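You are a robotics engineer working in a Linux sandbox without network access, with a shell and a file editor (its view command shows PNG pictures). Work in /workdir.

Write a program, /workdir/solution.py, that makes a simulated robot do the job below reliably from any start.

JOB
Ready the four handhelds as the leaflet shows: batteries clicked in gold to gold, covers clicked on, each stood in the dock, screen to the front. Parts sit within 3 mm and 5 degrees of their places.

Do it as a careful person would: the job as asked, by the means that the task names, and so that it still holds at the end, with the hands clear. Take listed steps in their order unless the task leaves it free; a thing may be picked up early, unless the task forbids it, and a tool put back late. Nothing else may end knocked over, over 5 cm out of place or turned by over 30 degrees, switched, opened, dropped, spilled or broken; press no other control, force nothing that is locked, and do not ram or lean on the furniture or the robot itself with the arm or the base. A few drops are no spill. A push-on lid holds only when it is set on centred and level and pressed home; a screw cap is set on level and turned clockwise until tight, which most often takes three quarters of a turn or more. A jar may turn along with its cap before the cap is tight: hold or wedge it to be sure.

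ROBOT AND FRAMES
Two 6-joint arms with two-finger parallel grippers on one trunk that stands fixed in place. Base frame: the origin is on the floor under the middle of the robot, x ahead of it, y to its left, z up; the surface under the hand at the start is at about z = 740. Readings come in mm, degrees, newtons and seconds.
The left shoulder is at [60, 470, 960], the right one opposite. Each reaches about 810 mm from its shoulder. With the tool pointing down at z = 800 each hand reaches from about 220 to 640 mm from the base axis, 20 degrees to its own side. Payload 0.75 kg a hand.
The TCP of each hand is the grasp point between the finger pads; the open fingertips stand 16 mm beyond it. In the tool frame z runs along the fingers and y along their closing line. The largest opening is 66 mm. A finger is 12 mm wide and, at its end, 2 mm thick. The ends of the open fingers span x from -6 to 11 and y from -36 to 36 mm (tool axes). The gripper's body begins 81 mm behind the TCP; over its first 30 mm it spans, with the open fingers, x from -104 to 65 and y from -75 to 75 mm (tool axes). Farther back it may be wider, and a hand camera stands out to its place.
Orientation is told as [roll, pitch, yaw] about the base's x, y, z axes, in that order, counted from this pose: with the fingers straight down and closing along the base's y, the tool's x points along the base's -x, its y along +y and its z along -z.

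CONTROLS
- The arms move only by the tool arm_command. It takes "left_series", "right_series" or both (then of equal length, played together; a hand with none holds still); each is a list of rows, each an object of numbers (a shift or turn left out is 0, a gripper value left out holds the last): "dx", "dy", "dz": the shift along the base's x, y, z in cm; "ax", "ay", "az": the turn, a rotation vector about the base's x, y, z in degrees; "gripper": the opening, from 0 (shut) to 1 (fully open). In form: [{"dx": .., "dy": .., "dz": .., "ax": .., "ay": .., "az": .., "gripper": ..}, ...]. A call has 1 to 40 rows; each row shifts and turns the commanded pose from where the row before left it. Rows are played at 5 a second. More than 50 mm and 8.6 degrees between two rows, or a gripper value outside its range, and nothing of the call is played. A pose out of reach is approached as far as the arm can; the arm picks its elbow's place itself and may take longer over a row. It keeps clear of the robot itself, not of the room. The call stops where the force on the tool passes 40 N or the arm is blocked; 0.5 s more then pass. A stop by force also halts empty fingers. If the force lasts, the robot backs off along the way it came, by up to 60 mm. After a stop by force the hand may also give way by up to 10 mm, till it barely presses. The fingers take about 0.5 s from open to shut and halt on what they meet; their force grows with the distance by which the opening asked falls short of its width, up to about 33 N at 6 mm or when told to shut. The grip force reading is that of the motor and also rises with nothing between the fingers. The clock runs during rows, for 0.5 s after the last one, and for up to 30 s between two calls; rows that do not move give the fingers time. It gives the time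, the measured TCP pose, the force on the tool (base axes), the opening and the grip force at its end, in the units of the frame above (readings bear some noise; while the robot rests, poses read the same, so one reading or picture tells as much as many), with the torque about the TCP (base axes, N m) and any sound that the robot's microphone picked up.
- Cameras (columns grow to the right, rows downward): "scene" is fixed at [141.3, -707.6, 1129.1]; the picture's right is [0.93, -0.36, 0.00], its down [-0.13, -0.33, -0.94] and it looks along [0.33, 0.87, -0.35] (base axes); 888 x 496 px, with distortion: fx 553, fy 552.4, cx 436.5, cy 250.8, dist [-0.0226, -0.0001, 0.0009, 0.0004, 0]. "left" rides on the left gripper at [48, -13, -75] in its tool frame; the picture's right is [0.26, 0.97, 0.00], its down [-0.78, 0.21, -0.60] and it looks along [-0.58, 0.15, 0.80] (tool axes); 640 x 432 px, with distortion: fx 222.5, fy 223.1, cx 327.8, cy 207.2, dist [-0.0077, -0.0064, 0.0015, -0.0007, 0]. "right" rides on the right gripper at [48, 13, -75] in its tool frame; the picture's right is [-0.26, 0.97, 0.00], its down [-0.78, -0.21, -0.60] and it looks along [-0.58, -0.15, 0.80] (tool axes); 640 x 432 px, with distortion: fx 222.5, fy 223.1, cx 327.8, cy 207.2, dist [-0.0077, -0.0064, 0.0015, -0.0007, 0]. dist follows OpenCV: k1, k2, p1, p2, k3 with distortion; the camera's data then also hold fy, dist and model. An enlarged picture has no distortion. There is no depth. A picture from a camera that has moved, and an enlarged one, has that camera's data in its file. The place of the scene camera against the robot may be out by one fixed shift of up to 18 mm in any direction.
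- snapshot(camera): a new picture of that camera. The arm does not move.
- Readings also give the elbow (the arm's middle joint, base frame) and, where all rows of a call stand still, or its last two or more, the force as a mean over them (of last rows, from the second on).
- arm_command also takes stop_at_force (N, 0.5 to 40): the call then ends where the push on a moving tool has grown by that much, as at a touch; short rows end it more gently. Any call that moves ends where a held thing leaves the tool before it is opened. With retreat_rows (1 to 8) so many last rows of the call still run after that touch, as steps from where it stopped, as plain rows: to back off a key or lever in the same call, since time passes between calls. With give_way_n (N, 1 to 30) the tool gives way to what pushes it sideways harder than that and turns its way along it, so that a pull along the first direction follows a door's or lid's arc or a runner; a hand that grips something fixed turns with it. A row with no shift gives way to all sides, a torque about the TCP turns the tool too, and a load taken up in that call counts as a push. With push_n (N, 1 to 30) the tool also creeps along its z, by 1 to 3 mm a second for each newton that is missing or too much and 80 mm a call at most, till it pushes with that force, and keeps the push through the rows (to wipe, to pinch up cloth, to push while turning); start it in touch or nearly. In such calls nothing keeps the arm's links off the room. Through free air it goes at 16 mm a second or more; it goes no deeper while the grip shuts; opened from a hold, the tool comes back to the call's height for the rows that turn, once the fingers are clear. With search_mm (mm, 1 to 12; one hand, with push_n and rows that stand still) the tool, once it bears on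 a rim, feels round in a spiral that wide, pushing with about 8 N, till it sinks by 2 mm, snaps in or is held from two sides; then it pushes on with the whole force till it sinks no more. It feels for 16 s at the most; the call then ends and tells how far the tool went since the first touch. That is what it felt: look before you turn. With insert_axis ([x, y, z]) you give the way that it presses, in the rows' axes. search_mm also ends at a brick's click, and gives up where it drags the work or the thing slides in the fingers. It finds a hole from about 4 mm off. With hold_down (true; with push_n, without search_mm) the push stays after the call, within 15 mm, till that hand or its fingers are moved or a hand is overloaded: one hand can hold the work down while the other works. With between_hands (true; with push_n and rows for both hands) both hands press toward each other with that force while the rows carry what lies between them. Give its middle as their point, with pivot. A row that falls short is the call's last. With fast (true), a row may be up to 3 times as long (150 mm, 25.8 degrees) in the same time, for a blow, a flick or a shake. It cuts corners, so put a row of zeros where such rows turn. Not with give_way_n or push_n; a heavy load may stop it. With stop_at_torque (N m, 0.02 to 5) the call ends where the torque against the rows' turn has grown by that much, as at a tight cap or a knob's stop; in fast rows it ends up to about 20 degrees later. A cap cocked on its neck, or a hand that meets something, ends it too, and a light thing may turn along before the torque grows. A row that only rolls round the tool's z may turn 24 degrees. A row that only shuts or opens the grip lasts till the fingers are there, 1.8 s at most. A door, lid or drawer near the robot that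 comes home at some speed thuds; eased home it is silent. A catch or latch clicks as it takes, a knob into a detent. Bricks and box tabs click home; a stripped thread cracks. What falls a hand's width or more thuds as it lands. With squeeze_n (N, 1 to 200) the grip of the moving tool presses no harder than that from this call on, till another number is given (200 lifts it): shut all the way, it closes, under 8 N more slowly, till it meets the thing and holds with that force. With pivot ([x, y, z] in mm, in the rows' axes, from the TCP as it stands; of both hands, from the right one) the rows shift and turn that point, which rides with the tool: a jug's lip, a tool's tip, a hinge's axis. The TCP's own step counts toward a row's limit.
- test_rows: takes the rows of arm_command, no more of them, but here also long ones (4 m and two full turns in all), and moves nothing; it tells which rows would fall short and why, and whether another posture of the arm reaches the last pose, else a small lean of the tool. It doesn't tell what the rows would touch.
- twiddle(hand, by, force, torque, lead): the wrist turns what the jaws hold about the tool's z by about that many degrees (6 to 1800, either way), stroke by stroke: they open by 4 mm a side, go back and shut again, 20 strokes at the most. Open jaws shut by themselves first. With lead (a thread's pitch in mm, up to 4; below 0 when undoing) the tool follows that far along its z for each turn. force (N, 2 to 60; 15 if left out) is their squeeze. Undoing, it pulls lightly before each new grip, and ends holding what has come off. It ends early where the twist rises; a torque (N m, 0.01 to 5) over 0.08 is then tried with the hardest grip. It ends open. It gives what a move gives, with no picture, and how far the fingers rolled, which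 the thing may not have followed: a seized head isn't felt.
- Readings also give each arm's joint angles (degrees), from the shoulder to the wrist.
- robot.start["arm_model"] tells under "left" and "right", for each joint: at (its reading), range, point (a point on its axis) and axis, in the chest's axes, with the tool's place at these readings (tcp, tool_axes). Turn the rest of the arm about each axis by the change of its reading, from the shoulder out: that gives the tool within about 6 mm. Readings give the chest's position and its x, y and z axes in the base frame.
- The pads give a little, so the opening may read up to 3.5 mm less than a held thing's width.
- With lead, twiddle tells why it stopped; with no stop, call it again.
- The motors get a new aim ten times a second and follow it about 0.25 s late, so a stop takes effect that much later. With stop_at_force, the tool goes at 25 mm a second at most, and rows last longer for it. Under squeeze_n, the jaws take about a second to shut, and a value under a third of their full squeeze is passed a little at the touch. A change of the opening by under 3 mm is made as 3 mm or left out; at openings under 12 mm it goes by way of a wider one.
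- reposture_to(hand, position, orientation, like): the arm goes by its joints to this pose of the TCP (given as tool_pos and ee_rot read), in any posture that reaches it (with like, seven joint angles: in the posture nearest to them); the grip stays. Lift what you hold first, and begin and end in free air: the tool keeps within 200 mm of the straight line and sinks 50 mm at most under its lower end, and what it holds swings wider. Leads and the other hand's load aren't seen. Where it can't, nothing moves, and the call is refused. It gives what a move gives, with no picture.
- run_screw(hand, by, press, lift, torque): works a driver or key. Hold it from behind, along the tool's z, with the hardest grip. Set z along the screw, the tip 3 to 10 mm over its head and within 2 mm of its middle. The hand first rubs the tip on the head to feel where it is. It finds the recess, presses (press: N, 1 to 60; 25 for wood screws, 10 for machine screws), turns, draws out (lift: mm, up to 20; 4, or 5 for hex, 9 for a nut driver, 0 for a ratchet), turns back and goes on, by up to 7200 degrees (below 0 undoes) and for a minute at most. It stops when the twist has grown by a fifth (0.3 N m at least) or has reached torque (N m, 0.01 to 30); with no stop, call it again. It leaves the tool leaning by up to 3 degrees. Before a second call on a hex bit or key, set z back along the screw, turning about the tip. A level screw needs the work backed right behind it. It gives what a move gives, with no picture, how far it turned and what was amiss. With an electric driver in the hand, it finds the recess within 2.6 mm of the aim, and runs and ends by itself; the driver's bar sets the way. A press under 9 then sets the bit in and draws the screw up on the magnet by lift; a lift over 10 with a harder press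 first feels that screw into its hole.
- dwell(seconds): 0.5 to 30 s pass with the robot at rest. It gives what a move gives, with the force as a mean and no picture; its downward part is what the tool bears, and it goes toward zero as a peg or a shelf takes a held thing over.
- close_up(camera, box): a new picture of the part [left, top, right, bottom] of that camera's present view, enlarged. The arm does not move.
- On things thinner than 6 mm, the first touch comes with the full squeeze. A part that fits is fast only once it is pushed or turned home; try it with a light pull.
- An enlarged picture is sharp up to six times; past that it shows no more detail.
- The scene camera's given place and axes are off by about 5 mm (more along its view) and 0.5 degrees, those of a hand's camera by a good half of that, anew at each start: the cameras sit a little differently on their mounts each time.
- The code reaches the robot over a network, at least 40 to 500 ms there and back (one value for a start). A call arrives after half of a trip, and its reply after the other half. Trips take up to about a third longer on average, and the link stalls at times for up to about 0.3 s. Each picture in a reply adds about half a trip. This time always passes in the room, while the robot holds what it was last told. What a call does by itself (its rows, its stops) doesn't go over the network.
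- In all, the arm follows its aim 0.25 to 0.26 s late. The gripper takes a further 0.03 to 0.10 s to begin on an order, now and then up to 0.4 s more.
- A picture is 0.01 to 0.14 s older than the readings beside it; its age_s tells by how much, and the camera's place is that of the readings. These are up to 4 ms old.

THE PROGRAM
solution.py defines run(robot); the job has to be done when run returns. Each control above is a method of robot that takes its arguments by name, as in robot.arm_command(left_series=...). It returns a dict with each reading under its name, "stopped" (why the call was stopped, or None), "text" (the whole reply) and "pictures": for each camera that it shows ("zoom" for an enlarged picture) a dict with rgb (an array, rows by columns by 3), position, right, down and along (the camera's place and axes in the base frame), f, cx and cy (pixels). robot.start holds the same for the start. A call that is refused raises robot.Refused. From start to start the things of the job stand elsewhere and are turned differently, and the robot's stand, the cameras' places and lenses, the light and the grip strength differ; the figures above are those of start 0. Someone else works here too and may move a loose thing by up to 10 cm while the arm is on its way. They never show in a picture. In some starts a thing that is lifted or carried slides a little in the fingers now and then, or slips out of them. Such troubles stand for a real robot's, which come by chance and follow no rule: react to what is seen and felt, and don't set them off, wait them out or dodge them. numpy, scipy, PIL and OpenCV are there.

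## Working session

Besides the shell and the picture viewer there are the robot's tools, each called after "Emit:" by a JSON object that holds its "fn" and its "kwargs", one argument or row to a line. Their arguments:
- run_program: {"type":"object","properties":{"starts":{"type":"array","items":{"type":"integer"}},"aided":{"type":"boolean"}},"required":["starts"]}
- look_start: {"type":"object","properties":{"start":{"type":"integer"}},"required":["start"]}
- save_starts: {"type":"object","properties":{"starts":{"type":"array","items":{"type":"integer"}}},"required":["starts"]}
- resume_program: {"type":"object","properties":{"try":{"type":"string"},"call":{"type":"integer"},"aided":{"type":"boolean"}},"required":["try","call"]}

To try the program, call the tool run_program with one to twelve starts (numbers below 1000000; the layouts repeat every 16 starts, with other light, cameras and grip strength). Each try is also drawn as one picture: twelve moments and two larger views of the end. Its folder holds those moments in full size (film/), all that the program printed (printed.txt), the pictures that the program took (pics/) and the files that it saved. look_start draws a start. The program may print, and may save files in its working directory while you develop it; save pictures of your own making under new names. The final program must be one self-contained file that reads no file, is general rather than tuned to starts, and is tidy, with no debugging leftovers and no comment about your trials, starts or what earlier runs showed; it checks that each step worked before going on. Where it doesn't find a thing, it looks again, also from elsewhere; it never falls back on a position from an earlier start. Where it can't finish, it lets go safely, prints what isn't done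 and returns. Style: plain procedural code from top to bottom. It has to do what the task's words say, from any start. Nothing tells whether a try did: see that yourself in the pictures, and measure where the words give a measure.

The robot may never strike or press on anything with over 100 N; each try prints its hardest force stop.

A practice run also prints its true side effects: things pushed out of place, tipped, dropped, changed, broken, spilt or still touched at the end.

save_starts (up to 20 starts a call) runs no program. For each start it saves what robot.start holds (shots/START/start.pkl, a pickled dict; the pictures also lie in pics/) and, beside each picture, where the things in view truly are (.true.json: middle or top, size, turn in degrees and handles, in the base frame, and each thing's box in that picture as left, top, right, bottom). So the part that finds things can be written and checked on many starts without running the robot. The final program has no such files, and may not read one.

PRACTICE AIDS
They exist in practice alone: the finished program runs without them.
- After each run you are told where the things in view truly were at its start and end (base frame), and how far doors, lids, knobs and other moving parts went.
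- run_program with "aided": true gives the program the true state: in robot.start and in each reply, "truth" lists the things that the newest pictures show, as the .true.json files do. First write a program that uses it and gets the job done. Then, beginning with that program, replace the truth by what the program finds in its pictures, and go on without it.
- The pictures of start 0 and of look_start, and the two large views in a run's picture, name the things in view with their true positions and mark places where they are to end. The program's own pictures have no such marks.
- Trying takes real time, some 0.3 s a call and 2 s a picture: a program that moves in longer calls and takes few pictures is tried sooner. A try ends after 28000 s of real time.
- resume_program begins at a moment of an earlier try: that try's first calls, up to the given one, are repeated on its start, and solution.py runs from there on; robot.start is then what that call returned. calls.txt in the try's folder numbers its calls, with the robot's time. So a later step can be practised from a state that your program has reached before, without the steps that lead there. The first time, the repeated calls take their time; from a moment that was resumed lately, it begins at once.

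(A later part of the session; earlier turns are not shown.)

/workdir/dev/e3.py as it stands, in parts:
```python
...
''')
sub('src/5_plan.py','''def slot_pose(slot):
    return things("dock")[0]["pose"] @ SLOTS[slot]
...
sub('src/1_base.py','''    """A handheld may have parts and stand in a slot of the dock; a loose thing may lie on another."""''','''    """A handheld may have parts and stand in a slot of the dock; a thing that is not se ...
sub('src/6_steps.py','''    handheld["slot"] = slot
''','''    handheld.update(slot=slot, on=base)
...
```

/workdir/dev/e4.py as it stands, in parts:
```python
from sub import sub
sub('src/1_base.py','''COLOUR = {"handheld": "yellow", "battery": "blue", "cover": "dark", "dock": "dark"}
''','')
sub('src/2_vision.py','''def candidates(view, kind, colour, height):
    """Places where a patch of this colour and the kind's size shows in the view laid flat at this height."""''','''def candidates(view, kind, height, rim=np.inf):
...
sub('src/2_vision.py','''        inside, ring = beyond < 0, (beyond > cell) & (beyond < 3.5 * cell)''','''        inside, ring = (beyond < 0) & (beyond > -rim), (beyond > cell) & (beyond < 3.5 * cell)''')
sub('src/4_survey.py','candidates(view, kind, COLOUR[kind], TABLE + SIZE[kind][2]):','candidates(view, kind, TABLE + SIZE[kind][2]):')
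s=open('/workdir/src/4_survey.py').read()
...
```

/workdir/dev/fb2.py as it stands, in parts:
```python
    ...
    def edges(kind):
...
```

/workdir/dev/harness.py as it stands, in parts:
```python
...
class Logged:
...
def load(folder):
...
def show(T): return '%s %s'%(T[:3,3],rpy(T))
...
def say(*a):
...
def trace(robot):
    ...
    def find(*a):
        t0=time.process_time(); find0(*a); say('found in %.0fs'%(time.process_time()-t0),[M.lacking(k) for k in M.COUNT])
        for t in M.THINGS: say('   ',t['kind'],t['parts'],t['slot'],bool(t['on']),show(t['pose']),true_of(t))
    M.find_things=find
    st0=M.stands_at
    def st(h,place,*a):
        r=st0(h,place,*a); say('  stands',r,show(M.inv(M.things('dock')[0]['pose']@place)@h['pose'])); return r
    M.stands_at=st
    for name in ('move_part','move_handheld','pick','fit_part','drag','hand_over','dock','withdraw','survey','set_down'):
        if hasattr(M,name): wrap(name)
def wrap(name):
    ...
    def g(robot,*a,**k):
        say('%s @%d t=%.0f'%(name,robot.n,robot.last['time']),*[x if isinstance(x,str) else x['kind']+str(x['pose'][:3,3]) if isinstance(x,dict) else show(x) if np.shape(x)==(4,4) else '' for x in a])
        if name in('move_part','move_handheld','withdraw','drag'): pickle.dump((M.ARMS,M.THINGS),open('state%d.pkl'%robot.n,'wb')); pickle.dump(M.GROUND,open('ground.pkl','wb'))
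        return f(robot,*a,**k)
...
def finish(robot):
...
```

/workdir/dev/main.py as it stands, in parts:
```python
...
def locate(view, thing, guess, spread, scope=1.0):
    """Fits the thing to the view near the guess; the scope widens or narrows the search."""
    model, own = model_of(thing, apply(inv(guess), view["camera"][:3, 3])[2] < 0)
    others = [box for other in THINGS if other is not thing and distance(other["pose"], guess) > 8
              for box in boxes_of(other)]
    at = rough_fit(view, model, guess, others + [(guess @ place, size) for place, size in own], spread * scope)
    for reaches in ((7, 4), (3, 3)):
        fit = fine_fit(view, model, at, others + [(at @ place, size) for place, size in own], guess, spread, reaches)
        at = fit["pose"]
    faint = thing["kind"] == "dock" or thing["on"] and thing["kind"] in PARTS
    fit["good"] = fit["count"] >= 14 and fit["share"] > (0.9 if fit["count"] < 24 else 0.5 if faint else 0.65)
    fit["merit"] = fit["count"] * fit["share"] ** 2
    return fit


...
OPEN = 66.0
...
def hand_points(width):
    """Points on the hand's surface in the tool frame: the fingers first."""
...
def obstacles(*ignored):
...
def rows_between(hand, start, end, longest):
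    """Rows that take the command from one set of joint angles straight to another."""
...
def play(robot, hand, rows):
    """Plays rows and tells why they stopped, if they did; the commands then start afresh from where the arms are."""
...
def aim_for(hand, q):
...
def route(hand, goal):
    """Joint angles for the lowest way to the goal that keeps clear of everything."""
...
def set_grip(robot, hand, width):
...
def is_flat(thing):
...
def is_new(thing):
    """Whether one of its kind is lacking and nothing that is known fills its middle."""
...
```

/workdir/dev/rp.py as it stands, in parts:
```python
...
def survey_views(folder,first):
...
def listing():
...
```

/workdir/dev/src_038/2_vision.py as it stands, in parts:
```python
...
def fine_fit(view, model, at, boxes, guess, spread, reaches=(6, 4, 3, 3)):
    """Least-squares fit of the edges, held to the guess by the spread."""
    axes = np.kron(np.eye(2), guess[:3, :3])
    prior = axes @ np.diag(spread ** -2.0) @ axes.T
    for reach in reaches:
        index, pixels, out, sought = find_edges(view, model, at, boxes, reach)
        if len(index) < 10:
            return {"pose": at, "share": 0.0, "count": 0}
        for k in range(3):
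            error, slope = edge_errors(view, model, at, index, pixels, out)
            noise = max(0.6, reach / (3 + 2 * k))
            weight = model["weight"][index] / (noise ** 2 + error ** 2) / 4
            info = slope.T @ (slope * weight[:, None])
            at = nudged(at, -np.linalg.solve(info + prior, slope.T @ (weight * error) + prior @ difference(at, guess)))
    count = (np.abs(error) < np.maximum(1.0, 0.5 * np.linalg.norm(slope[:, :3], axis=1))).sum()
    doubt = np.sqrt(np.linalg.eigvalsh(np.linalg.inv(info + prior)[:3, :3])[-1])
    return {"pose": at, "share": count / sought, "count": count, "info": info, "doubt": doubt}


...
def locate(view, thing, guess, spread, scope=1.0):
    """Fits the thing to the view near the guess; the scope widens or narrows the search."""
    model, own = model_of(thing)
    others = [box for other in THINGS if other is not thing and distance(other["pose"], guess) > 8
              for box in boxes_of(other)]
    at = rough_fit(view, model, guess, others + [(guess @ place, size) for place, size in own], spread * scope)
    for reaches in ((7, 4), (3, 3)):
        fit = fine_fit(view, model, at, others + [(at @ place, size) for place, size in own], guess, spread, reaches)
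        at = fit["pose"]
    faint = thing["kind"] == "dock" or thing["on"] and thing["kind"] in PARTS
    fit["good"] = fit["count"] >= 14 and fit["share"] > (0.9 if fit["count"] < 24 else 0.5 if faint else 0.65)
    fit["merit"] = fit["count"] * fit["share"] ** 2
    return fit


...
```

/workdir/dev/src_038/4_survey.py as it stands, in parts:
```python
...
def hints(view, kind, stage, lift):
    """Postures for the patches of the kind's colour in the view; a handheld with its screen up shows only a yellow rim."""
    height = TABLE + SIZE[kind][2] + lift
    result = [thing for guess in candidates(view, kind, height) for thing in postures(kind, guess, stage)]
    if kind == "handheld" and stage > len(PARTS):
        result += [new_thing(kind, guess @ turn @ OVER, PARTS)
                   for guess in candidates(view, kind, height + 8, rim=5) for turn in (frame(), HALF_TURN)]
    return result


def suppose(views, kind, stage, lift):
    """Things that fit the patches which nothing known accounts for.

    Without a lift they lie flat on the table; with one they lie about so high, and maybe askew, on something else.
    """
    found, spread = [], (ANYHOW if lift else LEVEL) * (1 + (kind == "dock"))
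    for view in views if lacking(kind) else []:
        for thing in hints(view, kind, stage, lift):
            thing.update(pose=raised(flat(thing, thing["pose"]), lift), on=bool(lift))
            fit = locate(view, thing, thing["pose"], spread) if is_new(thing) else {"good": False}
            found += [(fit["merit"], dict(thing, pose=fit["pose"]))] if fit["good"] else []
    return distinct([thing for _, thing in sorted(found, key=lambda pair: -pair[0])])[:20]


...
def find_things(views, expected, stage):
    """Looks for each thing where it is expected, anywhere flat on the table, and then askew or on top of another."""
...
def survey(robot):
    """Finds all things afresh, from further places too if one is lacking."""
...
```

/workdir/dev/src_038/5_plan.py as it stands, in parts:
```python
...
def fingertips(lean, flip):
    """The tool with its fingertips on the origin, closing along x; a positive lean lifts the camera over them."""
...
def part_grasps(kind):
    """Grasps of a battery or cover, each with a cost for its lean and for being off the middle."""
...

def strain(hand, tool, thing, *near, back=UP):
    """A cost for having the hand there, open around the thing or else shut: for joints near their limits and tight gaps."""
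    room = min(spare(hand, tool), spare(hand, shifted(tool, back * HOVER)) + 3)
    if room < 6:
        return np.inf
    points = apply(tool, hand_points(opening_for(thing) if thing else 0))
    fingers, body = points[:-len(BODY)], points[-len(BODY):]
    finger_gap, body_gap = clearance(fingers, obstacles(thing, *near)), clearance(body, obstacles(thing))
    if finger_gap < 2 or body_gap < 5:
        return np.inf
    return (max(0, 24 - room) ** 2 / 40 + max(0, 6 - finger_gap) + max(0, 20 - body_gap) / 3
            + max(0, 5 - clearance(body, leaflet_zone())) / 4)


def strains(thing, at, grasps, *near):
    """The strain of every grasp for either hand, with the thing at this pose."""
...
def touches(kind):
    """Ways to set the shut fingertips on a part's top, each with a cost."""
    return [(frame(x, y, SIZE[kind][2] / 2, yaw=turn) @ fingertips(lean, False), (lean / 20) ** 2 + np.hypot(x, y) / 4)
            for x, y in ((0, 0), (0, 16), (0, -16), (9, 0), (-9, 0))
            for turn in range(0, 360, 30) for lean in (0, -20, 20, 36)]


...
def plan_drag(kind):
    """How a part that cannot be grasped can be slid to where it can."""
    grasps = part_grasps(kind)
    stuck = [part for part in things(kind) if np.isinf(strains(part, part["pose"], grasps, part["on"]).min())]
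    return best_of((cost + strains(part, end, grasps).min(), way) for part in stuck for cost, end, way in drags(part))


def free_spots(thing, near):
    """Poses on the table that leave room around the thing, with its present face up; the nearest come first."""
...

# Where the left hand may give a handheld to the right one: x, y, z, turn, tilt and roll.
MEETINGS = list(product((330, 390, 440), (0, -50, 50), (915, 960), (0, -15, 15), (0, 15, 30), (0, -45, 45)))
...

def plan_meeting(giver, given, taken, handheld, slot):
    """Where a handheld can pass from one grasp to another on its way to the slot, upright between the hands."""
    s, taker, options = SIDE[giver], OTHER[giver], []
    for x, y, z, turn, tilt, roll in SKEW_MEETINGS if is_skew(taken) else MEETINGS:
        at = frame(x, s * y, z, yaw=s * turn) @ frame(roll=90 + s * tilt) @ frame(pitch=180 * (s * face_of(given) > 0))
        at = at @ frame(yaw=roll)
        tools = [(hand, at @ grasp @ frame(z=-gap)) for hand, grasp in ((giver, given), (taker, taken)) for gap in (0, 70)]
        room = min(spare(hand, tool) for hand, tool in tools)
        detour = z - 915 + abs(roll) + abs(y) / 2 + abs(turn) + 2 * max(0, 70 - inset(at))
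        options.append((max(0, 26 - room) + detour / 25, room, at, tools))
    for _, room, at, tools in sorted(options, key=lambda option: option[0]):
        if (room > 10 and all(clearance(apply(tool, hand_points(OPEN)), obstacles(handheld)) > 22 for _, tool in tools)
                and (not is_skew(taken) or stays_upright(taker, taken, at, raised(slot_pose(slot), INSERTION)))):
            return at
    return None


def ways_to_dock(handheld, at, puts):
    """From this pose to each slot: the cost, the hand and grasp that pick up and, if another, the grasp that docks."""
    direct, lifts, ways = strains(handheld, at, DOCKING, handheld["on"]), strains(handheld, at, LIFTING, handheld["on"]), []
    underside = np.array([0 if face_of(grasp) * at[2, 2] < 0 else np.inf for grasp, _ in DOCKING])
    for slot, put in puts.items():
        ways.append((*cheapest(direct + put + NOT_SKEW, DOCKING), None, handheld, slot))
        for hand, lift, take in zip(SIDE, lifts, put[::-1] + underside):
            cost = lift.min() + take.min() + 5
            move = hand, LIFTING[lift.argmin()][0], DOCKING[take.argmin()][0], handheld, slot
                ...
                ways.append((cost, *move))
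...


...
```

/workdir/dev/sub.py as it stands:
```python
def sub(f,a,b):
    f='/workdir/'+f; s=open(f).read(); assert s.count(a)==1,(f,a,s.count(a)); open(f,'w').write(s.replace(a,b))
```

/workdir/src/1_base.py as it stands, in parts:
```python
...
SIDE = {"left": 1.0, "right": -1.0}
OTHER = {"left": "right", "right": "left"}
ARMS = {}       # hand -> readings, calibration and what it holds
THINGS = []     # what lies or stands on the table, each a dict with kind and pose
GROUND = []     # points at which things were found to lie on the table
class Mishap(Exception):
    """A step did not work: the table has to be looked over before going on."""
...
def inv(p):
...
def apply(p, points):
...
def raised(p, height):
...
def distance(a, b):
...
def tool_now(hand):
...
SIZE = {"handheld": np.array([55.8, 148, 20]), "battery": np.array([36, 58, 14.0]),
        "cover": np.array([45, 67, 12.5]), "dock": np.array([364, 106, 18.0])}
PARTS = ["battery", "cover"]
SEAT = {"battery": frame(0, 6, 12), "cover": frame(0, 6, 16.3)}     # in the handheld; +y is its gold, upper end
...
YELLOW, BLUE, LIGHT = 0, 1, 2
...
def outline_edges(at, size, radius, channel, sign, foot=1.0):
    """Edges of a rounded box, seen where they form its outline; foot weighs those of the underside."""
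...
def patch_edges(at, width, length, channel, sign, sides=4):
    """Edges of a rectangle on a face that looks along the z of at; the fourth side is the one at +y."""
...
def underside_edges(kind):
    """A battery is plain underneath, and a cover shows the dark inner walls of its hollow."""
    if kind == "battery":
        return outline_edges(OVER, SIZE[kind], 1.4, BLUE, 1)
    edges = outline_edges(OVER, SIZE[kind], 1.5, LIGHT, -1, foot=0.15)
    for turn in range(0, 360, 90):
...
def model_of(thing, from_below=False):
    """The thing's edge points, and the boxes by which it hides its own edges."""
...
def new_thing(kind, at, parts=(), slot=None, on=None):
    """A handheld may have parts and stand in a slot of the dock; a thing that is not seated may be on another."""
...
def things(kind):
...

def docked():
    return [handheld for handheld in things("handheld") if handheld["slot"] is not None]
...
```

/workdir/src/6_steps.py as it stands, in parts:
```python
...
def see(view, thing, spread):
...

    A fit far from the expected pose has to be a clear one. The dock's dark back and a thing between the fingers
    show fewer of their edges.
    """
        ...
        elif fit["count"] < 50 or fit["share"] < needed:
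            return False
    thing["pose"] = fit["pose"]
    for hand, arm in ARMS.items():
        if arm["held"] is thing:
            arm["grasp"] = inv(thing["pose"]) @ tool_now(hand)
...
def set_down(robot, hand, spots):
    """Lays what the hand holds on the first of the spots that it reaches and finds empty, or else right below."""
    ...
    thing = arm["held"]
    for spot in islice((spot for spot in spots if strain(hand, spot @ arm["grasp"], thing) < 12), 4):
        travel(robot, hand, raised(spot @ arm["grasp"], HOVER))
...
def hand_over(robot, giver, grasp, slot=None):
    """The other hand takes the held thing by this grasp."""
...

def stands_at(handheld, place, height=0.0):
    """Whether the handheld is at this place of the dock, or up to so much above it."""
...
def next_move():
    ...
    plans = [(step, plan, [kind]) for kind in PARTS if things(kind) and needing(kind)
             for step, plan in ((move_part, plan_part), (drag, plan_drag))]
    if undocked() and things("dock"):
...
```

```bash
cd /workdir && python3 - <<'P'
import sys; sys.path.insert(0,'dev')
from sub import sub
sub('src/1_base.py','''    """A battery is plain underneath, and a cover shows the dark inner walls of its hollow."""
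    if kind == "battery":
        return outline_edges(OVER, SIZE[kind], 1.4, BLUE, 1)
''','''    """From below, a battery shows only the gold on its end, and a cover the dark inner walls of its hollow."""
    if kind == "battery":
        gold = [edge for x in (-10, 0, 10) for edge in patch_edges(frame(x, 29.1, roll=-90), 6.1, 11, BLUE, -1, sides=2)]
        return outline_edges(OVER, SIZE[kind], 1.4, BLUE, 1) + gold
''')
sub('src/2_vision.py','''    model, own = model_of(thing, apply(inv(guess), view["camera"][:3, 3])[2] < 0)
''','''    from_below = apply(inv(guess), view["camera"][:3, 3])[2] < 0
    model, own = model_of(thing, from_below)
''')
sub('src/2_vision.py','''thing["kind"] == "dock" or thing["on"] and thing["kind"] in PARTS''','''thing["kind"] == "dock" or thing["kind"] in PARTS and (thing["on"] or from_below)''')
sub('src/4_survey.py','''    if kind == "handheld" and stage > len(PARTS):
        result +=''','''    if kind in PARTS and stage:
        result += [new_thing(kind, thing["pose"] @ OVER) for thing in result]
    if kind == "handheld" and stage > len(PARTS):
        result +=''')
sub('src/4_survey.py','''key=lambda pair: -pair[0])])[:20]''','''key=lambda pair: -pair[0])])[:30]''')
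sub('src/5_plan.py','''def strain(hand, tool''','''# Grasps of a part that lies upside down, near the end at which the camera is.
TURNING = [(OVER @ end @ frame(0, 13, -2) @ fingertips(lean, True), (lean / 13) ** 2)
           for end in (frame(), HALF_TURN) for lean in (0, -10, 10, -20, 20, -28, 30)]


def strain(hand, tool''')
sub('src/5_plan.py','''    """Ways to set the shut fingertips on a part's top, each with a cost."""
    return [(frame(x, y, SIZE[kind][2] / 2, yaw=turn) @ fingertips(lean, False), (lean / 20) ** 2 + np.hypot(x, y) / 4)
            for x, y in ((0, 0), (0, 16), (0, -16), (9, 0), (-9, 0))
''','''    """Ways to set the shut fingertips on either face of a part, each with a cost."""
    return [(face @ frame(x, y, SIZE[kind][2] / 2, yaw=turn) @ fingertips(lean, False),
             (lean / 20) ** 2 + np.hypot(x, y) / 4)
            for face in (frame(), OVER) for x, y in ((0, 0), (0, 16), (0, -16), (9, 0), (-9, 0))
''')
sub('src/5_plan.py','''    grasps = part_grasps(kind)
    stuck''','''    grasps = part_grasps(kind) + TURNING
    stuck''')
sub('src/5_plan.py','''def plan_meeting(giver, given, taken, handheld, slot):
    """Where a handheld can pass from one grasp to another on its way to the slot, upright between the hands."""''','''def plan_meeting(giver, given, taken, thing, slot=None):
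    """Where a thing can pass from one grasp to another, upright between the hands, maybe on its way to a slot."""''')
sub('src/5_plan.py','''        at = at @ frame(yaw=roll)
''','''        at = at @ frame(yaw=roll + 180 * (taken[1, 0] < 0))
''')
sub('src/5_plan.py','''hand_points(OPEN)), obstacles(handheld)) > 22''','''hand_points(OPEN)), obstacles(thing)) > 22''')
sub('src/5_plan.py','''# Where the left hand may give a handheld to''','''# Where the left hand may give a thing to''')
sub('src/5_plan.py','''def ways_to_dock(''','''def plan_turn(kind):
    """How a part that lies upside down can pass to the other hand: hand, grasp, the other hand's grasp and part."""
    options = [(cost, hand, grasp, part) for part in things(kind)
               for hand, costs in zip(SIDE, strains(part, part["pose"], TURNING, part["on"]))
               for cost, (grasp, _) in zip(costs, TURNING) if np.isfinite(cost)]
    for _, hand, grasp, part in sorted(options, key=lambda option: option[0]):
        taken = frame(yaw=180 * (grasp[1, 0] < 0)) @ frame(0, -11, -2) @ fingertips(-10, True)
        if plan_meeting(hand, grasp, taken, part) is not None:
            return hand, grasp, taken, part
    return None


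def ways_to_dock(''')
sub('src/6_steps.py','''def stands_at(''','''def turn_over(robot, hand, grasp, other_grasp, part):
    """Passes a part that lies upside down to the other hand, which lays it down the right way up."""
    pick(robot, hand, part, grasp)
    hand_over(robot, hand, other_grasp)
    set_down(robot, OTHER[hand], free_spots(part, frame(420, -200 * SIDE[hand])))
    survey(robot)


def stands_at(''')
sub('src/6_steps.py','''((move_part, plan_part), (drag, plan_drag))''','''((move_part, plan_part), (turn_over, plan_turn), (drag, plan_drag))''')
sub('src/6_steps.py','''if strain(hand, spot @ arm["grasp"], thing) < 12), 4)''','''if strain(hand, raised(spot @ arm["grasp"], 4), thing) < 12), 4)''')
sub('src/6_steps.py','''            return False
    thing["pose"] = fit["pose"]''','''            return False
    if any(distance(fit["pose"], place) < 6 for place in other_places(thing)):
        return False
    thing["pose"] = fit["pose"]''')
sub('src/6_steps.py','''    A fit far from the expected pose has to be a clear one. The dock's dark back and a thing between the fingers
    show fewer of their edges.''','''    A fit far from the expected pose has to be a clear one, and none may fall on another known thing. The dock's dark
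    back and a thing between the fingers show fewer of their edges.''')
sub('src/1_base.py','''def docked():''','''def other_places(thing):
    """The poses of the other things of its kind, loose or fitted."""
    fitted = [other["pose"] @ SEAT[thing["kind"]] for other in THINGS if thing["kind"] in other["parts"]]
    return fitted + [other["pose"] for other in things(thing["kind"]) if other is not thing]


def docked():''')
sub('dev/harness.py',"""'drag','hand_over',""","""'drag','turn_over','hand_over',""")
sub('dev/harness.py',"""if name in('move_part','move_handheld','withdraw','drag')""","""if name in('move_part','move_handheld','withdraw','drag','turn_over','survey')""")
P
python3 dev/build.py
cat > dev/wrap_drop.py <<'P'
import sys; sys.path.insert(0,'/workdir/dev')
from harness import *
import harness as H
P={'battery':PB,'cover':PC,'handheld':PH}; MOST=NMOST
def run(robot):
    robot=Logged(robot); trace(robot); M.ROUNDS=40
    rng=np.random.default_rng(int(abs(robot.start['left_tool_pos'][0]*1000+robot.start['right_tool_pos'][1]*77))+SEED)
    travel0=M.travel; pick0=M.pick; fresh=[False]; drops=[0]
    def pick(*a): pick0(*a); fresh[0]=True
    def travel(robot,hand,goal):
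        arm=M.ARMS[hand]; first=fresh[0] and arm['held']; fresh[0]=False
        if not(first and drops[0]<MOST and rng.random()<P[arm['held']['kind']]): return travel0(robot,hand,goal)
        aims=[arm['aim']]+[np.clip(M.aim_for(hand,q),M.JOINT_MIN,M.JOINT_MAX) for q in M.route(hand,goal)]
        rows=[row for a,b in zip(aims,aims[1:]) for row in M.rows_between(hand,a,b,45)]
        k=int(rng.integers(1,min(len(rows),17)+1))-1; rows=rows[:k+2]; rows[k]['gripper']=min(1,(arm['width']+12)/66)
        drops[0]+=1; kind=arm['held']['kind']; M.play(robot,hand,rows); M.set_grip(robot,hand,0)
        say('DROP',kind,'row',k,'at',M.tool_now(hand)[:3,3])
        for h in M.ARMS: M.ARMS[h].update(adrift=True)
        arm['aim']=M.aim_for(hand,arm['q'])
        raise M.Mishap('dropped '+kind)
    M.travel=travel; M.pick=pick
    try: M.run(robot); print('docked',len(M.docked()),'calls',robot.n,'drops',drops[0],'mishaps',[m for m in H.MISHAPS if 'dropped' not in m])
    except Exception: say(traceback.format_exc()); print('failed',robot.n)
    finally: finish(robot)
P
cat > dev/drop.sh <<'P'
#!/bin/bash
sed "s/PB/$1/; s/PC/$2/; s/PH/$3/; s/NMOST/$4/; s/SEED/${5:-0}/" /workdir/dev/wrap_drop.py > /workdir/solution.py
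P
chmod +x dev/drop.sh; dev/drop.sh 0.5 0.6 0.0 9
cd dev && cat > r104b.py <<'P'
from rp import *
A,T,G=pickle.load(open('r104.pkl','rb'))
for first in (78,96,196):
    M.ARMS.update(A); M.THINGS[:]=copy.deepcopy(T); M.GROUND[:]=G; t0=time.process_time()
    V=survey_views('038_start104',first); known=M.things('handheld'); M.find_things(V,list(M.THINGS),3); print(first,time.process_time()-t0); listing()
    t0=time.process_time(); r=M.plan_turn('cover'); print(r and (r[0],show(r[1]),show(r[2])),time.process_time()-t0)
    if not r: r=M.plan_drag('cover'); print('drag',r and (r[0],r[3]),time.process_time()-t0)
P
python3 r104b.py
```

```text
1682 lines
78 65.439487832
    dock 0 None False [478.5  -8.8 749. ] [  0.    0.  -94.8]
    handheld 2 None False [299.8 231.7 750. ] [  0.    0.  -96.7]
    handheld 2 None False [316.8 -40.3 750. ] [  0.    0.  -88.2]
    handheld 1 None False [274.7  89.6 750. ] [  0.   0. -70.]
    handheld 2 None False [ 267.1 -146.7  750. ] [  0.    0.  -86.8]
    cover 0 None True [ 359.8 -108.4  753.9] [ 179.6  -30.6 -140.1]
None 0.014537052000008543
drag None 0.5348278630000038
96 118.380058012
    dock 0 None False [481.5  -8.9 749. ] [  0.    0.  -95.8]
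    handheld 2 None False [299.5 231.6 750. ] [  0.    0.  -96.7]
    handheld 1 None False [274.6  89.3 750. ] [  0.   0. -70.]
    handheld 2 None False [ 267.4 -147.   750. ] [  0.    0.  -86.8]
    battery 0 None False [462.  261.8 747. ] [  0.    0.  -92.7]
    handheld 1 None True [425.8 244.2 769.6] [-11.2  -1.2 -87.6]
    cover 0 None True [ 360.8 -108.8  752.5] [ 179.5  -30.4 -140.1]
    cover 0 None True [492.3 208.7 756.2] [178.4  37.9 -69.2]
None 0.02060487099998909
drag ('right', array([ 0., 50.,  0.])) 1.1300412370000004
196 31.426855552000006
    dock 0 None False [481.4  -8.8 749. ] [  0.    0.  -95.9]
    handheld 2 3 False [ 484.2 -142.3  837. ] [104.3  -0.1  84.5]
    handheld 2 0 False [511.  124.  837.9] [104.8   0.5  83.4]
    handheld 1 None False [274.5  89.4 750. ] [  0.   0. -70.]
    handheld 1 None False [454.7 240.2 750. ] [  0.    0.  -77.8]
    cover 0 None False [ 359.3 -108.2  746.2] [-180.     0.  -144.7]
    cover 0 None False [747.8 476.1 746.2] [-180.     0.   175.4]
('right', '[  0.   -8.1 -12.6] [  0.  10. -90.]', '[ 0.  12.  13.8] [-180.   10.  -90.]') 0.2641383960000212
```

```bash
cd /workdir && python3 - <<'P'
import sys; sys.path.insert(0,'dev')
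from sub import sub
sub('src/2_vision.py','''return {"pose": at, "share": 0.0, "count": 0}''','''return {"pose": at, "share": 0.0, "count": 0, "sought": sought}''')
sub('src/2_vision.py','''    doubt = np.sqrt(np.linalg.eigvalsh(np.linalg.inv(info + prior)[:3, :3])[-1])
    return {"pose": at, "share": count / sought, "count": count, "info": info, "doubt": doubt}''','''    return {"pose": at, "share": count / sought, "count": count, "sought": sought, "info": info}''')
P
grep -n doubt src/*.py; python3 dev/build.py; cd dev; cat > r104c.py <<'P'
from rp import *
A,T,G=pickle.load(open('r104.pkl','rb'))
acc=M.accept
def accept(views,supposed):
    for th in supposed:
        if M.is_new(th):
            fits=[M.locate(v,th,th['pose'],M.AS_FOUND if M.is_flat(th) else M.AS_LEFT) for v in views]
            w=max(map(M.worth,fits))
            if w>30: print('  ?',th['kind'][0],len(th['parts']),int(bool(th['on'])),show(th['pose']),'W%.0f all %.2f'%(sum(map(M.worth,fits)),sum(f['count'] for f in fits)/sum(f['sought'] for f in fits)),' '.join('%d/%d'%(f['count'],f['sought']) for f in fits if f['sought']>14))
    acc(views,supposed)
M.accept=accept
for first in map(int,sys.argv[1:]):
    M.ARMS.update(A); M.THINGS[:]=copy.deepcopy(T); M.GROUND[:]=G; t0=time.process_time()
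    V=survey_views('038_start104',first); known=M.things('handheld'); M.find_things(V,list(M.THINGS),3); print(first,time.process_time()-t0); listing()
P
(python3 r104c.py 96 > /tmp/a.txt &  python3 r104c.py 78 196 > /tmp/b.txt; wait); cat /tmp/b.txt /tmp/a.txt | sed 's/  */ /g' | cut -c1-175
```

```text
1681 lines
 ? d 0 0 [478.9 -6.5 748.3] [ 0.9 0.3 -94.9] W1070 all 0.75 15/15 220/305 168/261 132/183 315/403 66/80 228/343 178/245 167/208 346/420 35/39
 ? d 0 0 [478.9 -8.9 748.6] [-0.3 0.3 85.2] W344 all 0.51 15/15 143/182 93/220 93/162 147/416 36/50 161/192 78/209 111/174 153/438 38/41
 ? d 0 0 [477.2 -30.5 747.8] [ 0.9 -0.3 -94.8] W345 all 0.54 185/280 110/233 96/182 227/400 48/90 212/380 124/256 116/231 212/414 23/36
 ? d 0 0 [ 123.8 -274.3 750.1] [ 0. -0.2 -89.8] W121 all 0.43 55/242 36/42 46/48 90/118 27/140
 ? d 0 0 [483.9 62.8 745.8] [ 1. 0.2 -94.9] W90 all 0.47 0/17 0/23 202/407 112/271 84/249 213/465 15/43 147/227 85/188 69/136 186/373 32/55
 ? h 2 0 [299.9 231.7 751.4] [ -0.1 -0.4 -96.7] W1114 all 0.97 269/273 99/100 85/92 314/314 259/280 163/171
 ? h 2 0 [ 267.1 -146.7 752.2] [ 0.2 0. -86.8] W744 all 0.92 167/178 254/276 50/61 301/314 96/111
 ? h 2 0 [315.5 -41.1 750.3] [ 0.2 0.4 -88.1] W984 all 0.94 19/19 245/267 254/280 31/33 266/270 264/264
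 ? h 1 0 [274.7 89.6 751. ] [ -0.2 0.2 -70. ] W764 all 0.93 25/27 258/280 202/216 173/197 223/228
 ? h 2 0 [312. 230. 750.3] [ 0.2 0.3 83.3] W463 all 0.73 209/280 86/134 41/78 245/314 206/280 154/206
 ? h 2 0 [ 278.8 -146.1 752. ] [ 0.4 -0. 93.1] W296 all 0.68 152/212 166/255 53/99 244/314 55/99
 ? h 2 0 [328.1 -42.4 747.5] [-0. -0.1 91.7] W552 all 0.75 0/27 195/253 204/280 16/67 207/244 211/229
 ? h 2 0 [315.6 -41.1 750.3] [-0.1 -0.3 91.8] W224 all 0.66 19/19 151/267 176/280 32/62 191/255 184/252
 ? h 1 0 [274.7 89.6 750.9] [ 0.4 -0.3 110. ] W177 all 0.65 26/34 195/280 136/193 116/199 129/217
 ? h 0 0 [315.4 -41.1 750.6] [ 0.3 0. -88.1] W194 all 0.68 19/19 111/172 102/184 33/33 133/161 117/177
 ? h 0 0 [274.7 89.6 751.4] [ -0.3 0.2 -70.1] W230 all 0.70 25/27 160/219 107/155 97/163 140/195
 ? h 0 0 [299.8 231.7 751.5] [ 0.1 -0.1 -96.7] W182 all 0.69 119/177 59/93 66/79 158/219 119/185 61/95
 ? h 1 0 [315.4 -41.1 750.8] [ 0.3 -0. -88.1] W115 all 0.57 19/19 107/204 106/217 33/33 132/191 117/227
 ? h 0 0 [315.5 -41. 750.3] [-0.3 -0. 91.8] W66 all 0.56 19/19 84/172 94/184 33/62 112/172 90/161
 ? c 0 1 [ 359.4 -108.5 754.5] [ 179.6 -30.3 -140.1] W289 all 0.83 105/123 73/88 60/64 48/74 117/134
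 ? c 0 1 [642.9 -57.1 743.2] [ 179. -24.6 -172.2] W178 all 0.62 63/112 91/134 57/134 50/85 76/112 93/112
 ? c 0 1 [635. 62.3 745.1] [-178.5 -42.2 -177.2] W83 all 0.56 64/122 28/76 37/76 96/134 20/45 14/22 38/58
 ? c 0 1 [726. 473.2 774.7] [ 172.1 -29.9 -174.8] W84 all 0.48 96/134 53/134 31/134 36/76 45/82 73/134
 ? c 0 1 [644.9 -26.6 749.1] [-175.9 -30.7 178.7] W187 all 0.62 90/134 18/38 62/134 70/88 88/122 85/134 74/134
 ? c 0 1 [649. 53.8 739.7] [ 152.1 -19.3 -115.6] W181 all 0.60 34/121 93/134 88/134 93/134 31/43 31/51 69/112
 ? c 0 1 [636.7 -7.9 749.1] [-174. -39.7 176.8] W107 all 0.56 8/30 39/76 12/39 95/134 31/55 31/71 37/76 86/127
 ? c 0 1 [644.1 -9.4 748.6] [-175.2 -34.1 177.4] W191 all 0.63 8/19 93/134 33/61 78/134 49/69 42/74 88/134 84/132
 ? c 0 1 [641.2 -67.7 744.3] [-176.1 -26.1 -179. ] W132 all 0.56 57/94 92/134 48/134 42/67 69/134 84/134
 ? c 0 1 [632.3 19. 747.8] [ 174.8 -15.2 -165. ] W89 all 0.52 10/37 64/134 53/97 59/134 5/18 77/106 58/78 47/119
 ? c 0 1 [ 353. -109.3 762.6] [-153.3 -20.8 -173.4] W38 all 0.37 26/113 19/112 29/74 65/85 53/134
 ? c 0 1 [652.4 -63.4 744. ] [146.5 4. -80.3] W130 all 0.55 81/116 86/134 29/134 25/31 63/98 50/98
 ? c 0 1 [ 355. -105.2 756.8] [-172.5 -27.2 -143.1] W155 all 0.67 75/119 85/124 49/64 50/79 87/134
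 ? c 0 1 [728. 579.5 769. ] [175.9 -11.8 175.5] W42 all 0.51 91/134 27/54 19/37 40/122
 ? c 0 1 [357.9 -93.3 768.6] [-172.2 -23.3 -137.5] W48 all 0.38 57/115 89/121 6/59 9/58 23/123
 ? c 0 1 [621.5 -49.6 761.1] [-168.3 -27. 168.7] W127 all 0.58 52/86 91/134 53/108 66/103 73/134 68/134
 ? c 0 1 [622.9 -28.1 762.2] [-176. -30.6 178.6] W115 all 0.56 71/119 11/28 72/134 31/67 88/132 81/134 62/134
 ? c 0 1 [621. 15.4 762.7] [-176. -34.1 179.1] W103 all 0.55 12/42 85/134 49/84 63/134 35/51 43/80 68/116
 ? c 0 1 [ 351.1 -113.2 767.2] [ 171.2 -15.5 -134.7] W54 all 0.52 36/93 61/129 25/45 43/75 83/134
 ? c 0 1 [303.9 233.6 774.8] [ 5.2 4.7 82.1] W330 all 0.81 115/156 31/37 18/18 125/156 128/147 76/93
 ? c 0 1 [596.1 -53.4 783.9] [ 179.4 -34.5 -173.8] W65 all 0.53 20/53 62/134 21/58 38/60 96/134 65/134
 ? c 0 1 [300.7 224. 777.1] [ 5.1 -3.5 85.6] W241 all 0.73 126/144 117/156 102/156 77/114
 ? c 0 1 [322.1 190.9 794. ] [160.4 3.3 -1.3] W40 all 0.23 0/42 8/129 17/134 68/89
 ? c 0 1 [302.2 225.9 777.6] [-177.2 -12.5 -99. ] W73 all 0.58 34/82 47/62 79/114 30/57
 ? c 0 1 [298.9 253. 789.3] [ 7.8 10.7 77.9] W95 all 0.43 111/156 24/34 17/56 87/156 9/156 0/25
 ? c 0 1 [580.8 56.5 803.6] [-172.9 -10.7 174.4] W36 all 0.40 8/35 51/134 77/112 53/134 0/60
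78 87.468022112
 dock 0 None False [478.5 -8.8 749. ] [ 0. 0. -94.8]
 handheld 2 None False [299.8 231.7 750. ] [ 0. 0. -96.7]
 handheld 2 None False [316.8 -40.3 750. ] [ 0. 0. -88.2]
 handheld 1 None False [274.7 89.6 750. ] [ 0. 0. -70.]
 handheld 2 None False [ 267.1 -146.7 750. ] [ 0. 0. -86.8]
 cover 0 None True [ 359.8 -108.4 753.9] [ 179.6 -30.6 -140.1]
 ? d 0 0 [481.4 -8.8 749.1] [ 1. 0. -95.9] W880 all 0.70 205/299 169/262 131/179 317/415 52/69 185/346 151/243 159/207 336/424 26/38
 ? h 2 0 [509.7 121. 837.8] [105. 0. 84.1] W104 all 0.63 81/118 118/193 153/269 167/272 109/140
 ? h 2 0 [ 482.8 -141.6 837.8] [105. 0. 84.1] W248 all 0.69 104/109 104/182 86/132 165/274 201/264
 ? h 1 0 [274.5 89.4 750.8] [ -0.2 0.1 -70. ] W750 all 0.92 26/27 258/280 198/214 166/194 224/228
 ? h 1 0 [455.4 239.4 749.6] [ -0.6 0.2 -77.3] W615 all 0.83 55/67 109/111 198/227 100/121 209/251 118/158 80/109
 ? h 1 0 [274.6 89.4 750.7] [ 0.4 -0.2 110. ] W177 all 0.65 26/33 194/280 135/191 113/198 136/228
 ? h 0 0 [274.6 89.4 751.1] [ -0.2 0.2 -70.1] W232 all 0.70 26/27 160/219 106/154 95/161 140/195
 ? h 0 0 [458.8 239.5 749.4] [ 0.3 -0.2 -77.7] W275 all 0.69 57/67 92/98 141/197 99/110 136/218 45/126 56/89
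 ? h 1 0 [458.8 239.5 749.7] [ -0.1 0.1 102.4] W109 all 0.59 37/37 62/107 133/228 82/115 166/264 72/185 69/104
 ? h 0 0 [458.9 239.6 749.9] [ -0.1 0.1 102.4] W73 all 0.52 37/37 57/102 101/197 75/108 105/206 40/147 46/82
 ? h 2 0 [577.9 -68.8 762.6] [180. 0. -56.8] W31 all 0.04 0/53 0/329 0/165 33/34 8/284 5/284
 ? c 0 0 [ 359.4 -107.1 744.7] [ 179.9 -0.2 -144.9] W212 all 0.73 61/98 117/134 51/70 47/80 100/134
 ? c 0 0 [751.8 472.1 747.2] [180. 0.1 175.6] W77 all 0.49 65/112 68/112 33/134 60/134 73/113 61/134
196 38.908567244
 dock 0 None False [481.4 -8.8 749. ] [ 0. 0. -95.9]
 handheld 2 3 False [ 484.2 -142.3 837. ] [104.3 -0.1 84.5]
 handheld 2 0 False [511. 124. 837.9] [104.8 0.5 83.4]
 handheld 1 None False [274.5 89.4 750. ] [ 0. 0. -70.]
 handheld 1 None False [454.7 240.2 750. ] [ 0. 0. -77.8]
 cover 0 None False [ 359.3 -108.2 746.2] [-180. 0. -144.7]
 cover 0 None False [747.8 476.1 746.2] [-180. 0. 175.4]
 ? d 0 0 [481.5 -8.9 748.9] [ 0.9 0. -95.8] W1026 all 0.74 226/304 170/270 130/182 318/410 57/72 221/340 163/244 167/211 353/424 33/38
 ? d 0 0 [474.7 -96.3 746.8] [ 1.4 0.2 -95.6] W294 all 0.53 119/182 82/167 52/103 211/301 46/127 0/17 223/492 163/339 158/313 250/426 10/17
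 ? d 0 0 [477.6 -48.3 749.1] [ 0. 0.4 84.1] W85 all 0.35 95/161 37/182 53/140 119/356 27/60 123/229 61/229 56/218 111/434 24/29
 ? h 2 0 [299.5 231.6 751.2] [ -0.2 -0.5 -96.7] W1014 all 0.93 258/274 86/104 84/91 304/314 253/280 171/175
 ? h 2 0 [ 267.4 -147.1 752.3] [ 0.1 -0. -86.8] W737 all 0.92 171/184 253/277 49/59 301/314 94/111
 ? h 1 0 [274.6 89.3 751.1] [ -0.2 0.2 -70. ] W768 all 0.93 28/28 256/280 201/214 174/197 223/228
 ? h 2 0 [ 279.2 -146.4 751.9] [ 0.4 0. 93.1] W297 all 0.68 155/217 168/256 51/96 243/314 55/98
 ? h 2 0 [311.7 230. 750.3] [ 0.1 0.2 83.4] W460 all 0.72 211/280 78/138 40/78 241/314 204/280 158/209
 ? h 1 0 [274.6 89.3 751. ] [ 0.4 -0.2 110. ] W178 all 0.65 28/37 194/280 136/191 116/199 136/228
 ? h 0 0 [274.6 89.3 751.3] [ -0.2 0.2 -70.1] W229 all 0.69 28/28 160/219 103/154 95/164 138/195
 ? h 0 0 [299.5 231.6 751.2] [ 0. -0.2 -96.6] W115 all 0.64 109/178 49/97 66/78 148/219 119/185 53/97
 ? b 0 0 [461.6 261.6 746.8] [ -0.1 0.1 -92.7] W49 all 0.35 12/59 15/122 20/110 90/122 52/122 18/57
 ? b 0 0 [440.3 240.1 748.9] [-180. -0. -85.7] W38 all 0.28 0/36 24/44 50/64 19/68 11/82 6/49 6/65
 ? b 0 0 [440.3 240.1 748.9] [180. 0. 94.3] W38 all 0.32 0/19 24/44 50/64 18/50 5/64 6/49 4/49
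 ? h 1 1 [431.9 248.4 761.2] [ -9.6 1.5 -87.5] W543 all 0.82 66/70 108/121 132/161 144/175 173/206 60/88 105/137
 ? h 0 1 [735. 467.8 778.4] [-30.4 -2.9 -99.3] W87 all 0.42 64/88 25/172 25/157 63/89 37/49 60/93
 ? h 2 1 [670.7 57.6 781.5] [-147.7 -5. 82.8] W55 all 0.42 0/36 42/116 33/97 116/168 0/27 29/67 7/24
 ? h 0 1 [738.4 467.6 793.4] [-35.6 -4.5 -99. ] W39 all 0.35 64/255 61/116 53/62 32/277 26/44 61/94
 ? h 0 1 [731. 463. 783.2] [29. 1. 84.4] W116 all 0.42 64/88 18/148 11/145 63/92 44/58 62/93
 ? h 0 1 [731. 463. 783.2] [-28.9 -1. -95.6] W117 all 0.48 64/88 31/115 25/161 63/92 44/57 62/93
 ? h 1 1 [425.8 244.2 768.6] [-10.5 -0.2 -86.9] W497 all 0.78 57/71 114/133 132/160 149/179 158/204 95/143 95/136
 ? h 1 1 [ 258.8 -120.9 786.4] [-11.9 -11.9 -93.7] W41 all 0.20 61/74 43/224 9/23 23/220 11/201
 ? h 2 1 [734.6 510.3 780.8] [ -1.9 -31.1 -179.9] W37 all 0.34 84/126 15/250 35/75 43/93 20/47 52/134
 ? h 1 1 [420.1 252.9 780.2] [-12.5 -3.3 -89.7] W284 all 0.62 47/70 103/129 140/204 127/183 143/204 86/142 25/152
 ? h 0 1 [419.8 250.2 780.7] [-12.6 -1.2 -87.7] W30 all 0.42 53/70 46/154 91/196 92/154 67/168 34/123 36/136
 ? h 0 1 [737.3 461.7 777.1] [-30.7 -1. -95.1] W127 all 0.49 110/128 25/92 24/173 61/92 39/56 59/110
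 ? h 2 1 [635.3 58. 804.6] [-149.9 -8.8 81.1] W68 all 0.51 10/25 46/133 125/169 85/168 12/34
 ? h 0 1 [774. 443.8 799.6] [ 9.3 -2.4 88.9] W41 all 0.31 14/113 12/157 64/80 64/148 15/51
 ? h 0 1 [434.6 269.4 783.3] [ -5.4 3.5 -85.8] W98 all 0.35 62/69 77/98 76/175 25/170 38/146 13/110 17/105
 ? h 1 1 [774.4 443.9 799.2] [ 9.4 -2.5 88.9] W35 all 0.22 20/253 14/213 64/87 64/202 15/48
 ? h 0 1 [706.9 465.1 803.4] [24.8 1. 84.7] W49 all 0.31 64/89 0/146 11/147 61/103 29/39 23/81
 ? h 0 1 [702.9 570.4 801.8] [ 29. -11.3 105. ] W34 all 0.43 64/88 10/63 18/60
 ? c 0 1 [ 360.5 -108.9 753.1] [ 179.5 -30.1 -140.1] W330 all 0.87 113/131 80/98 62/64 66/78 115/132
 ? c 0 1 [ 359. -105.8 759.2] [ 177.7 -23.3 -140.9] W196 all 0.71 91/134 101/134 50/62 55/76 86/134
 ? c 0 1 [650.8 -62. 745.9] [145.8 2.4 -82.3] W186 all 0.61 84/120 82/134 31/134 24/30 78/98 78/98
 ? c 0 1 [648.9 53.5 739.8] [ 152.4 -19.6 -116.4] W174 all 0.59 29/119 93/134 86/134 88/134 32/43 32/51 70/115
 ? c 0 1 [643.7 -66.6 741.8] [-170.8 -25.1 172.9] W131 all 0.56 58/96 94/134 45/134 36/59 68/134 84/134
 ? c 0 1 [639.1 -17.5 751.6] [-176.4 -30.5 179.1] W165 all 0.60 86/134 29/53 62/134 47/65 93/131 82/134 70/134
 ? c 0 1 [630.7 21. 748.4] [ 174.3 -15.1 -164.4] W89 all 0.50 26/67 61/134 55/105 55/134 73/99 59/78 51/124
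 ? c 0 1 [642.9 0.5 748.8] [-176. -34.5 178.8] W173 all 0.62 7/19 92/134 48/81 85/134 20/42 42/73 87/130 70/115
 ? c 0 1 [637.5 -0.3 748.1] [-175.6 -40.5 179.4] W78 all 0.52 16/42 37/76 20/49 88/134 18/39 34/100 37/70 72/112
 ? c 0 1 [484.6 208.2 761.8] [ -8.8 -40.8 116.2] W97 all 0.55 112/144 22/58 60/145 87/150 4/16
 ? c 0 1 [492.1 211.7 757.6] [178.9 38.4 -68.9] W135 all 0.69 78/117 31/44 93/118 74/121
 ? c 0 1 [620.6 -49.3 762. ] [-169.8 -27.7 170.9] W115 all 0.58 55/89 93/134 46/97 67/102 72/134 66/134
 ? c 0 1 [ 360.2 -100. 765.6] [ 171.7 -22.3 -143.3] W82 all 0.54 75/134 90/134 30/60 28/75 68/134
 ? c 0 1 [622.3 -23.7 762. ] [-176.1 -30.6 178.5] W132 all 0.58 80/129 17/37 76/134 29/53 87/134 83/134 64/134
 ? c 0 1 [622. -1.6 761.6] [-174.6 -39.3 177.4] W90 all 0.53 41/76 14/43 83/134 0/17 30/57 34/66 69/107
 ? c 0 1 [619.6 13.7 763.6] [-175.8 -33.6 178.9] W106 all 0.55 9/35 83/134 50/85 61/134 36/51 48/82 69/121
 ? c 0 1 [346.7 -93.9 778.5] [ 172. -24.4 -137.7] W53 all 0.43 85/134 34/134 15/24 0/46 70/134
 ? c 0 1 [597. -54.3 783.2] [ 176.7 -33.8 -169.1] W52 all 0.50 23/57 61/134 18/54 35/56 78/112 49/112
 ? c 0 1 [ 290.3 -121.4 788.1] [ 3.3 -9.9 87.5] W43 all 0.33 51/134 101/154 14/156 9/73
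 ? c 0 1 [301.7 225.3 778.6] [-178.3 -12.9 -97.6] W83 all 0.60 43/83 47/60 76/114 31/57
 ? c 0 1 [297.5 219.8 785.1] [ 8.1 -7.8 86.8] W89 all 0.54 68/156 105/156 100/156 29/63
 ? c 0 1 [298.6 252.9 789. ] [ 7.6 10.6 78.1] W78 all 0.41 109/156 16/28 16/54 84/156 12/156 0/28
 ? c 0 1 [337.7 -81.4 796.6] [ 167.2 -22.2 -136.4] W37 all 0.29 87/134 17/134 15/113 0/30
 ? c 0 1 [321.8 189.9 794.7] [160.2 3.7 -1.5] W36 all 0.27 0/54 8/129 37/134 66/89
 ? c 0 1 [576.9 57.7 806.4] [-173.6 -11.2 175.6] W35 all 0.38 0/28 52/134 76/112 54/134 0/75
 ? c 0 1 [466.7 196.9 798.2] [ 17.3 -20.6 95.8] W31 all 0.33 45/156 18/94 35/156 91/156 0/19
96 144.488346535
 dock 0 None False [481.5 -8.9 749. ] [ 0. 0. -95.8]
 handheld 2 None False [299.5 231.6 750. ] [ 0. 0. -96.7]
 handheld 1 None False [274.6 89.3 750. ] [ 0. 0. -70.]
 handheld 2 None False [ 267.4 -147. 750. ] [ 0. 0. -86.8]
 battery 0 None False [462. 261.8 747. ] [ 0. 0. -92.7]
 handheld 1 None True [425.8 244.2 769.6] [-11.2 -1.2 -87.6]
 cover 0 None True [ 360.8 -108.8 752.5] [ 179.5 -30.4 -140.1]
 cover 0 None True [492.3 208.7 756.2] [178.4 37.9 -69.2]
```

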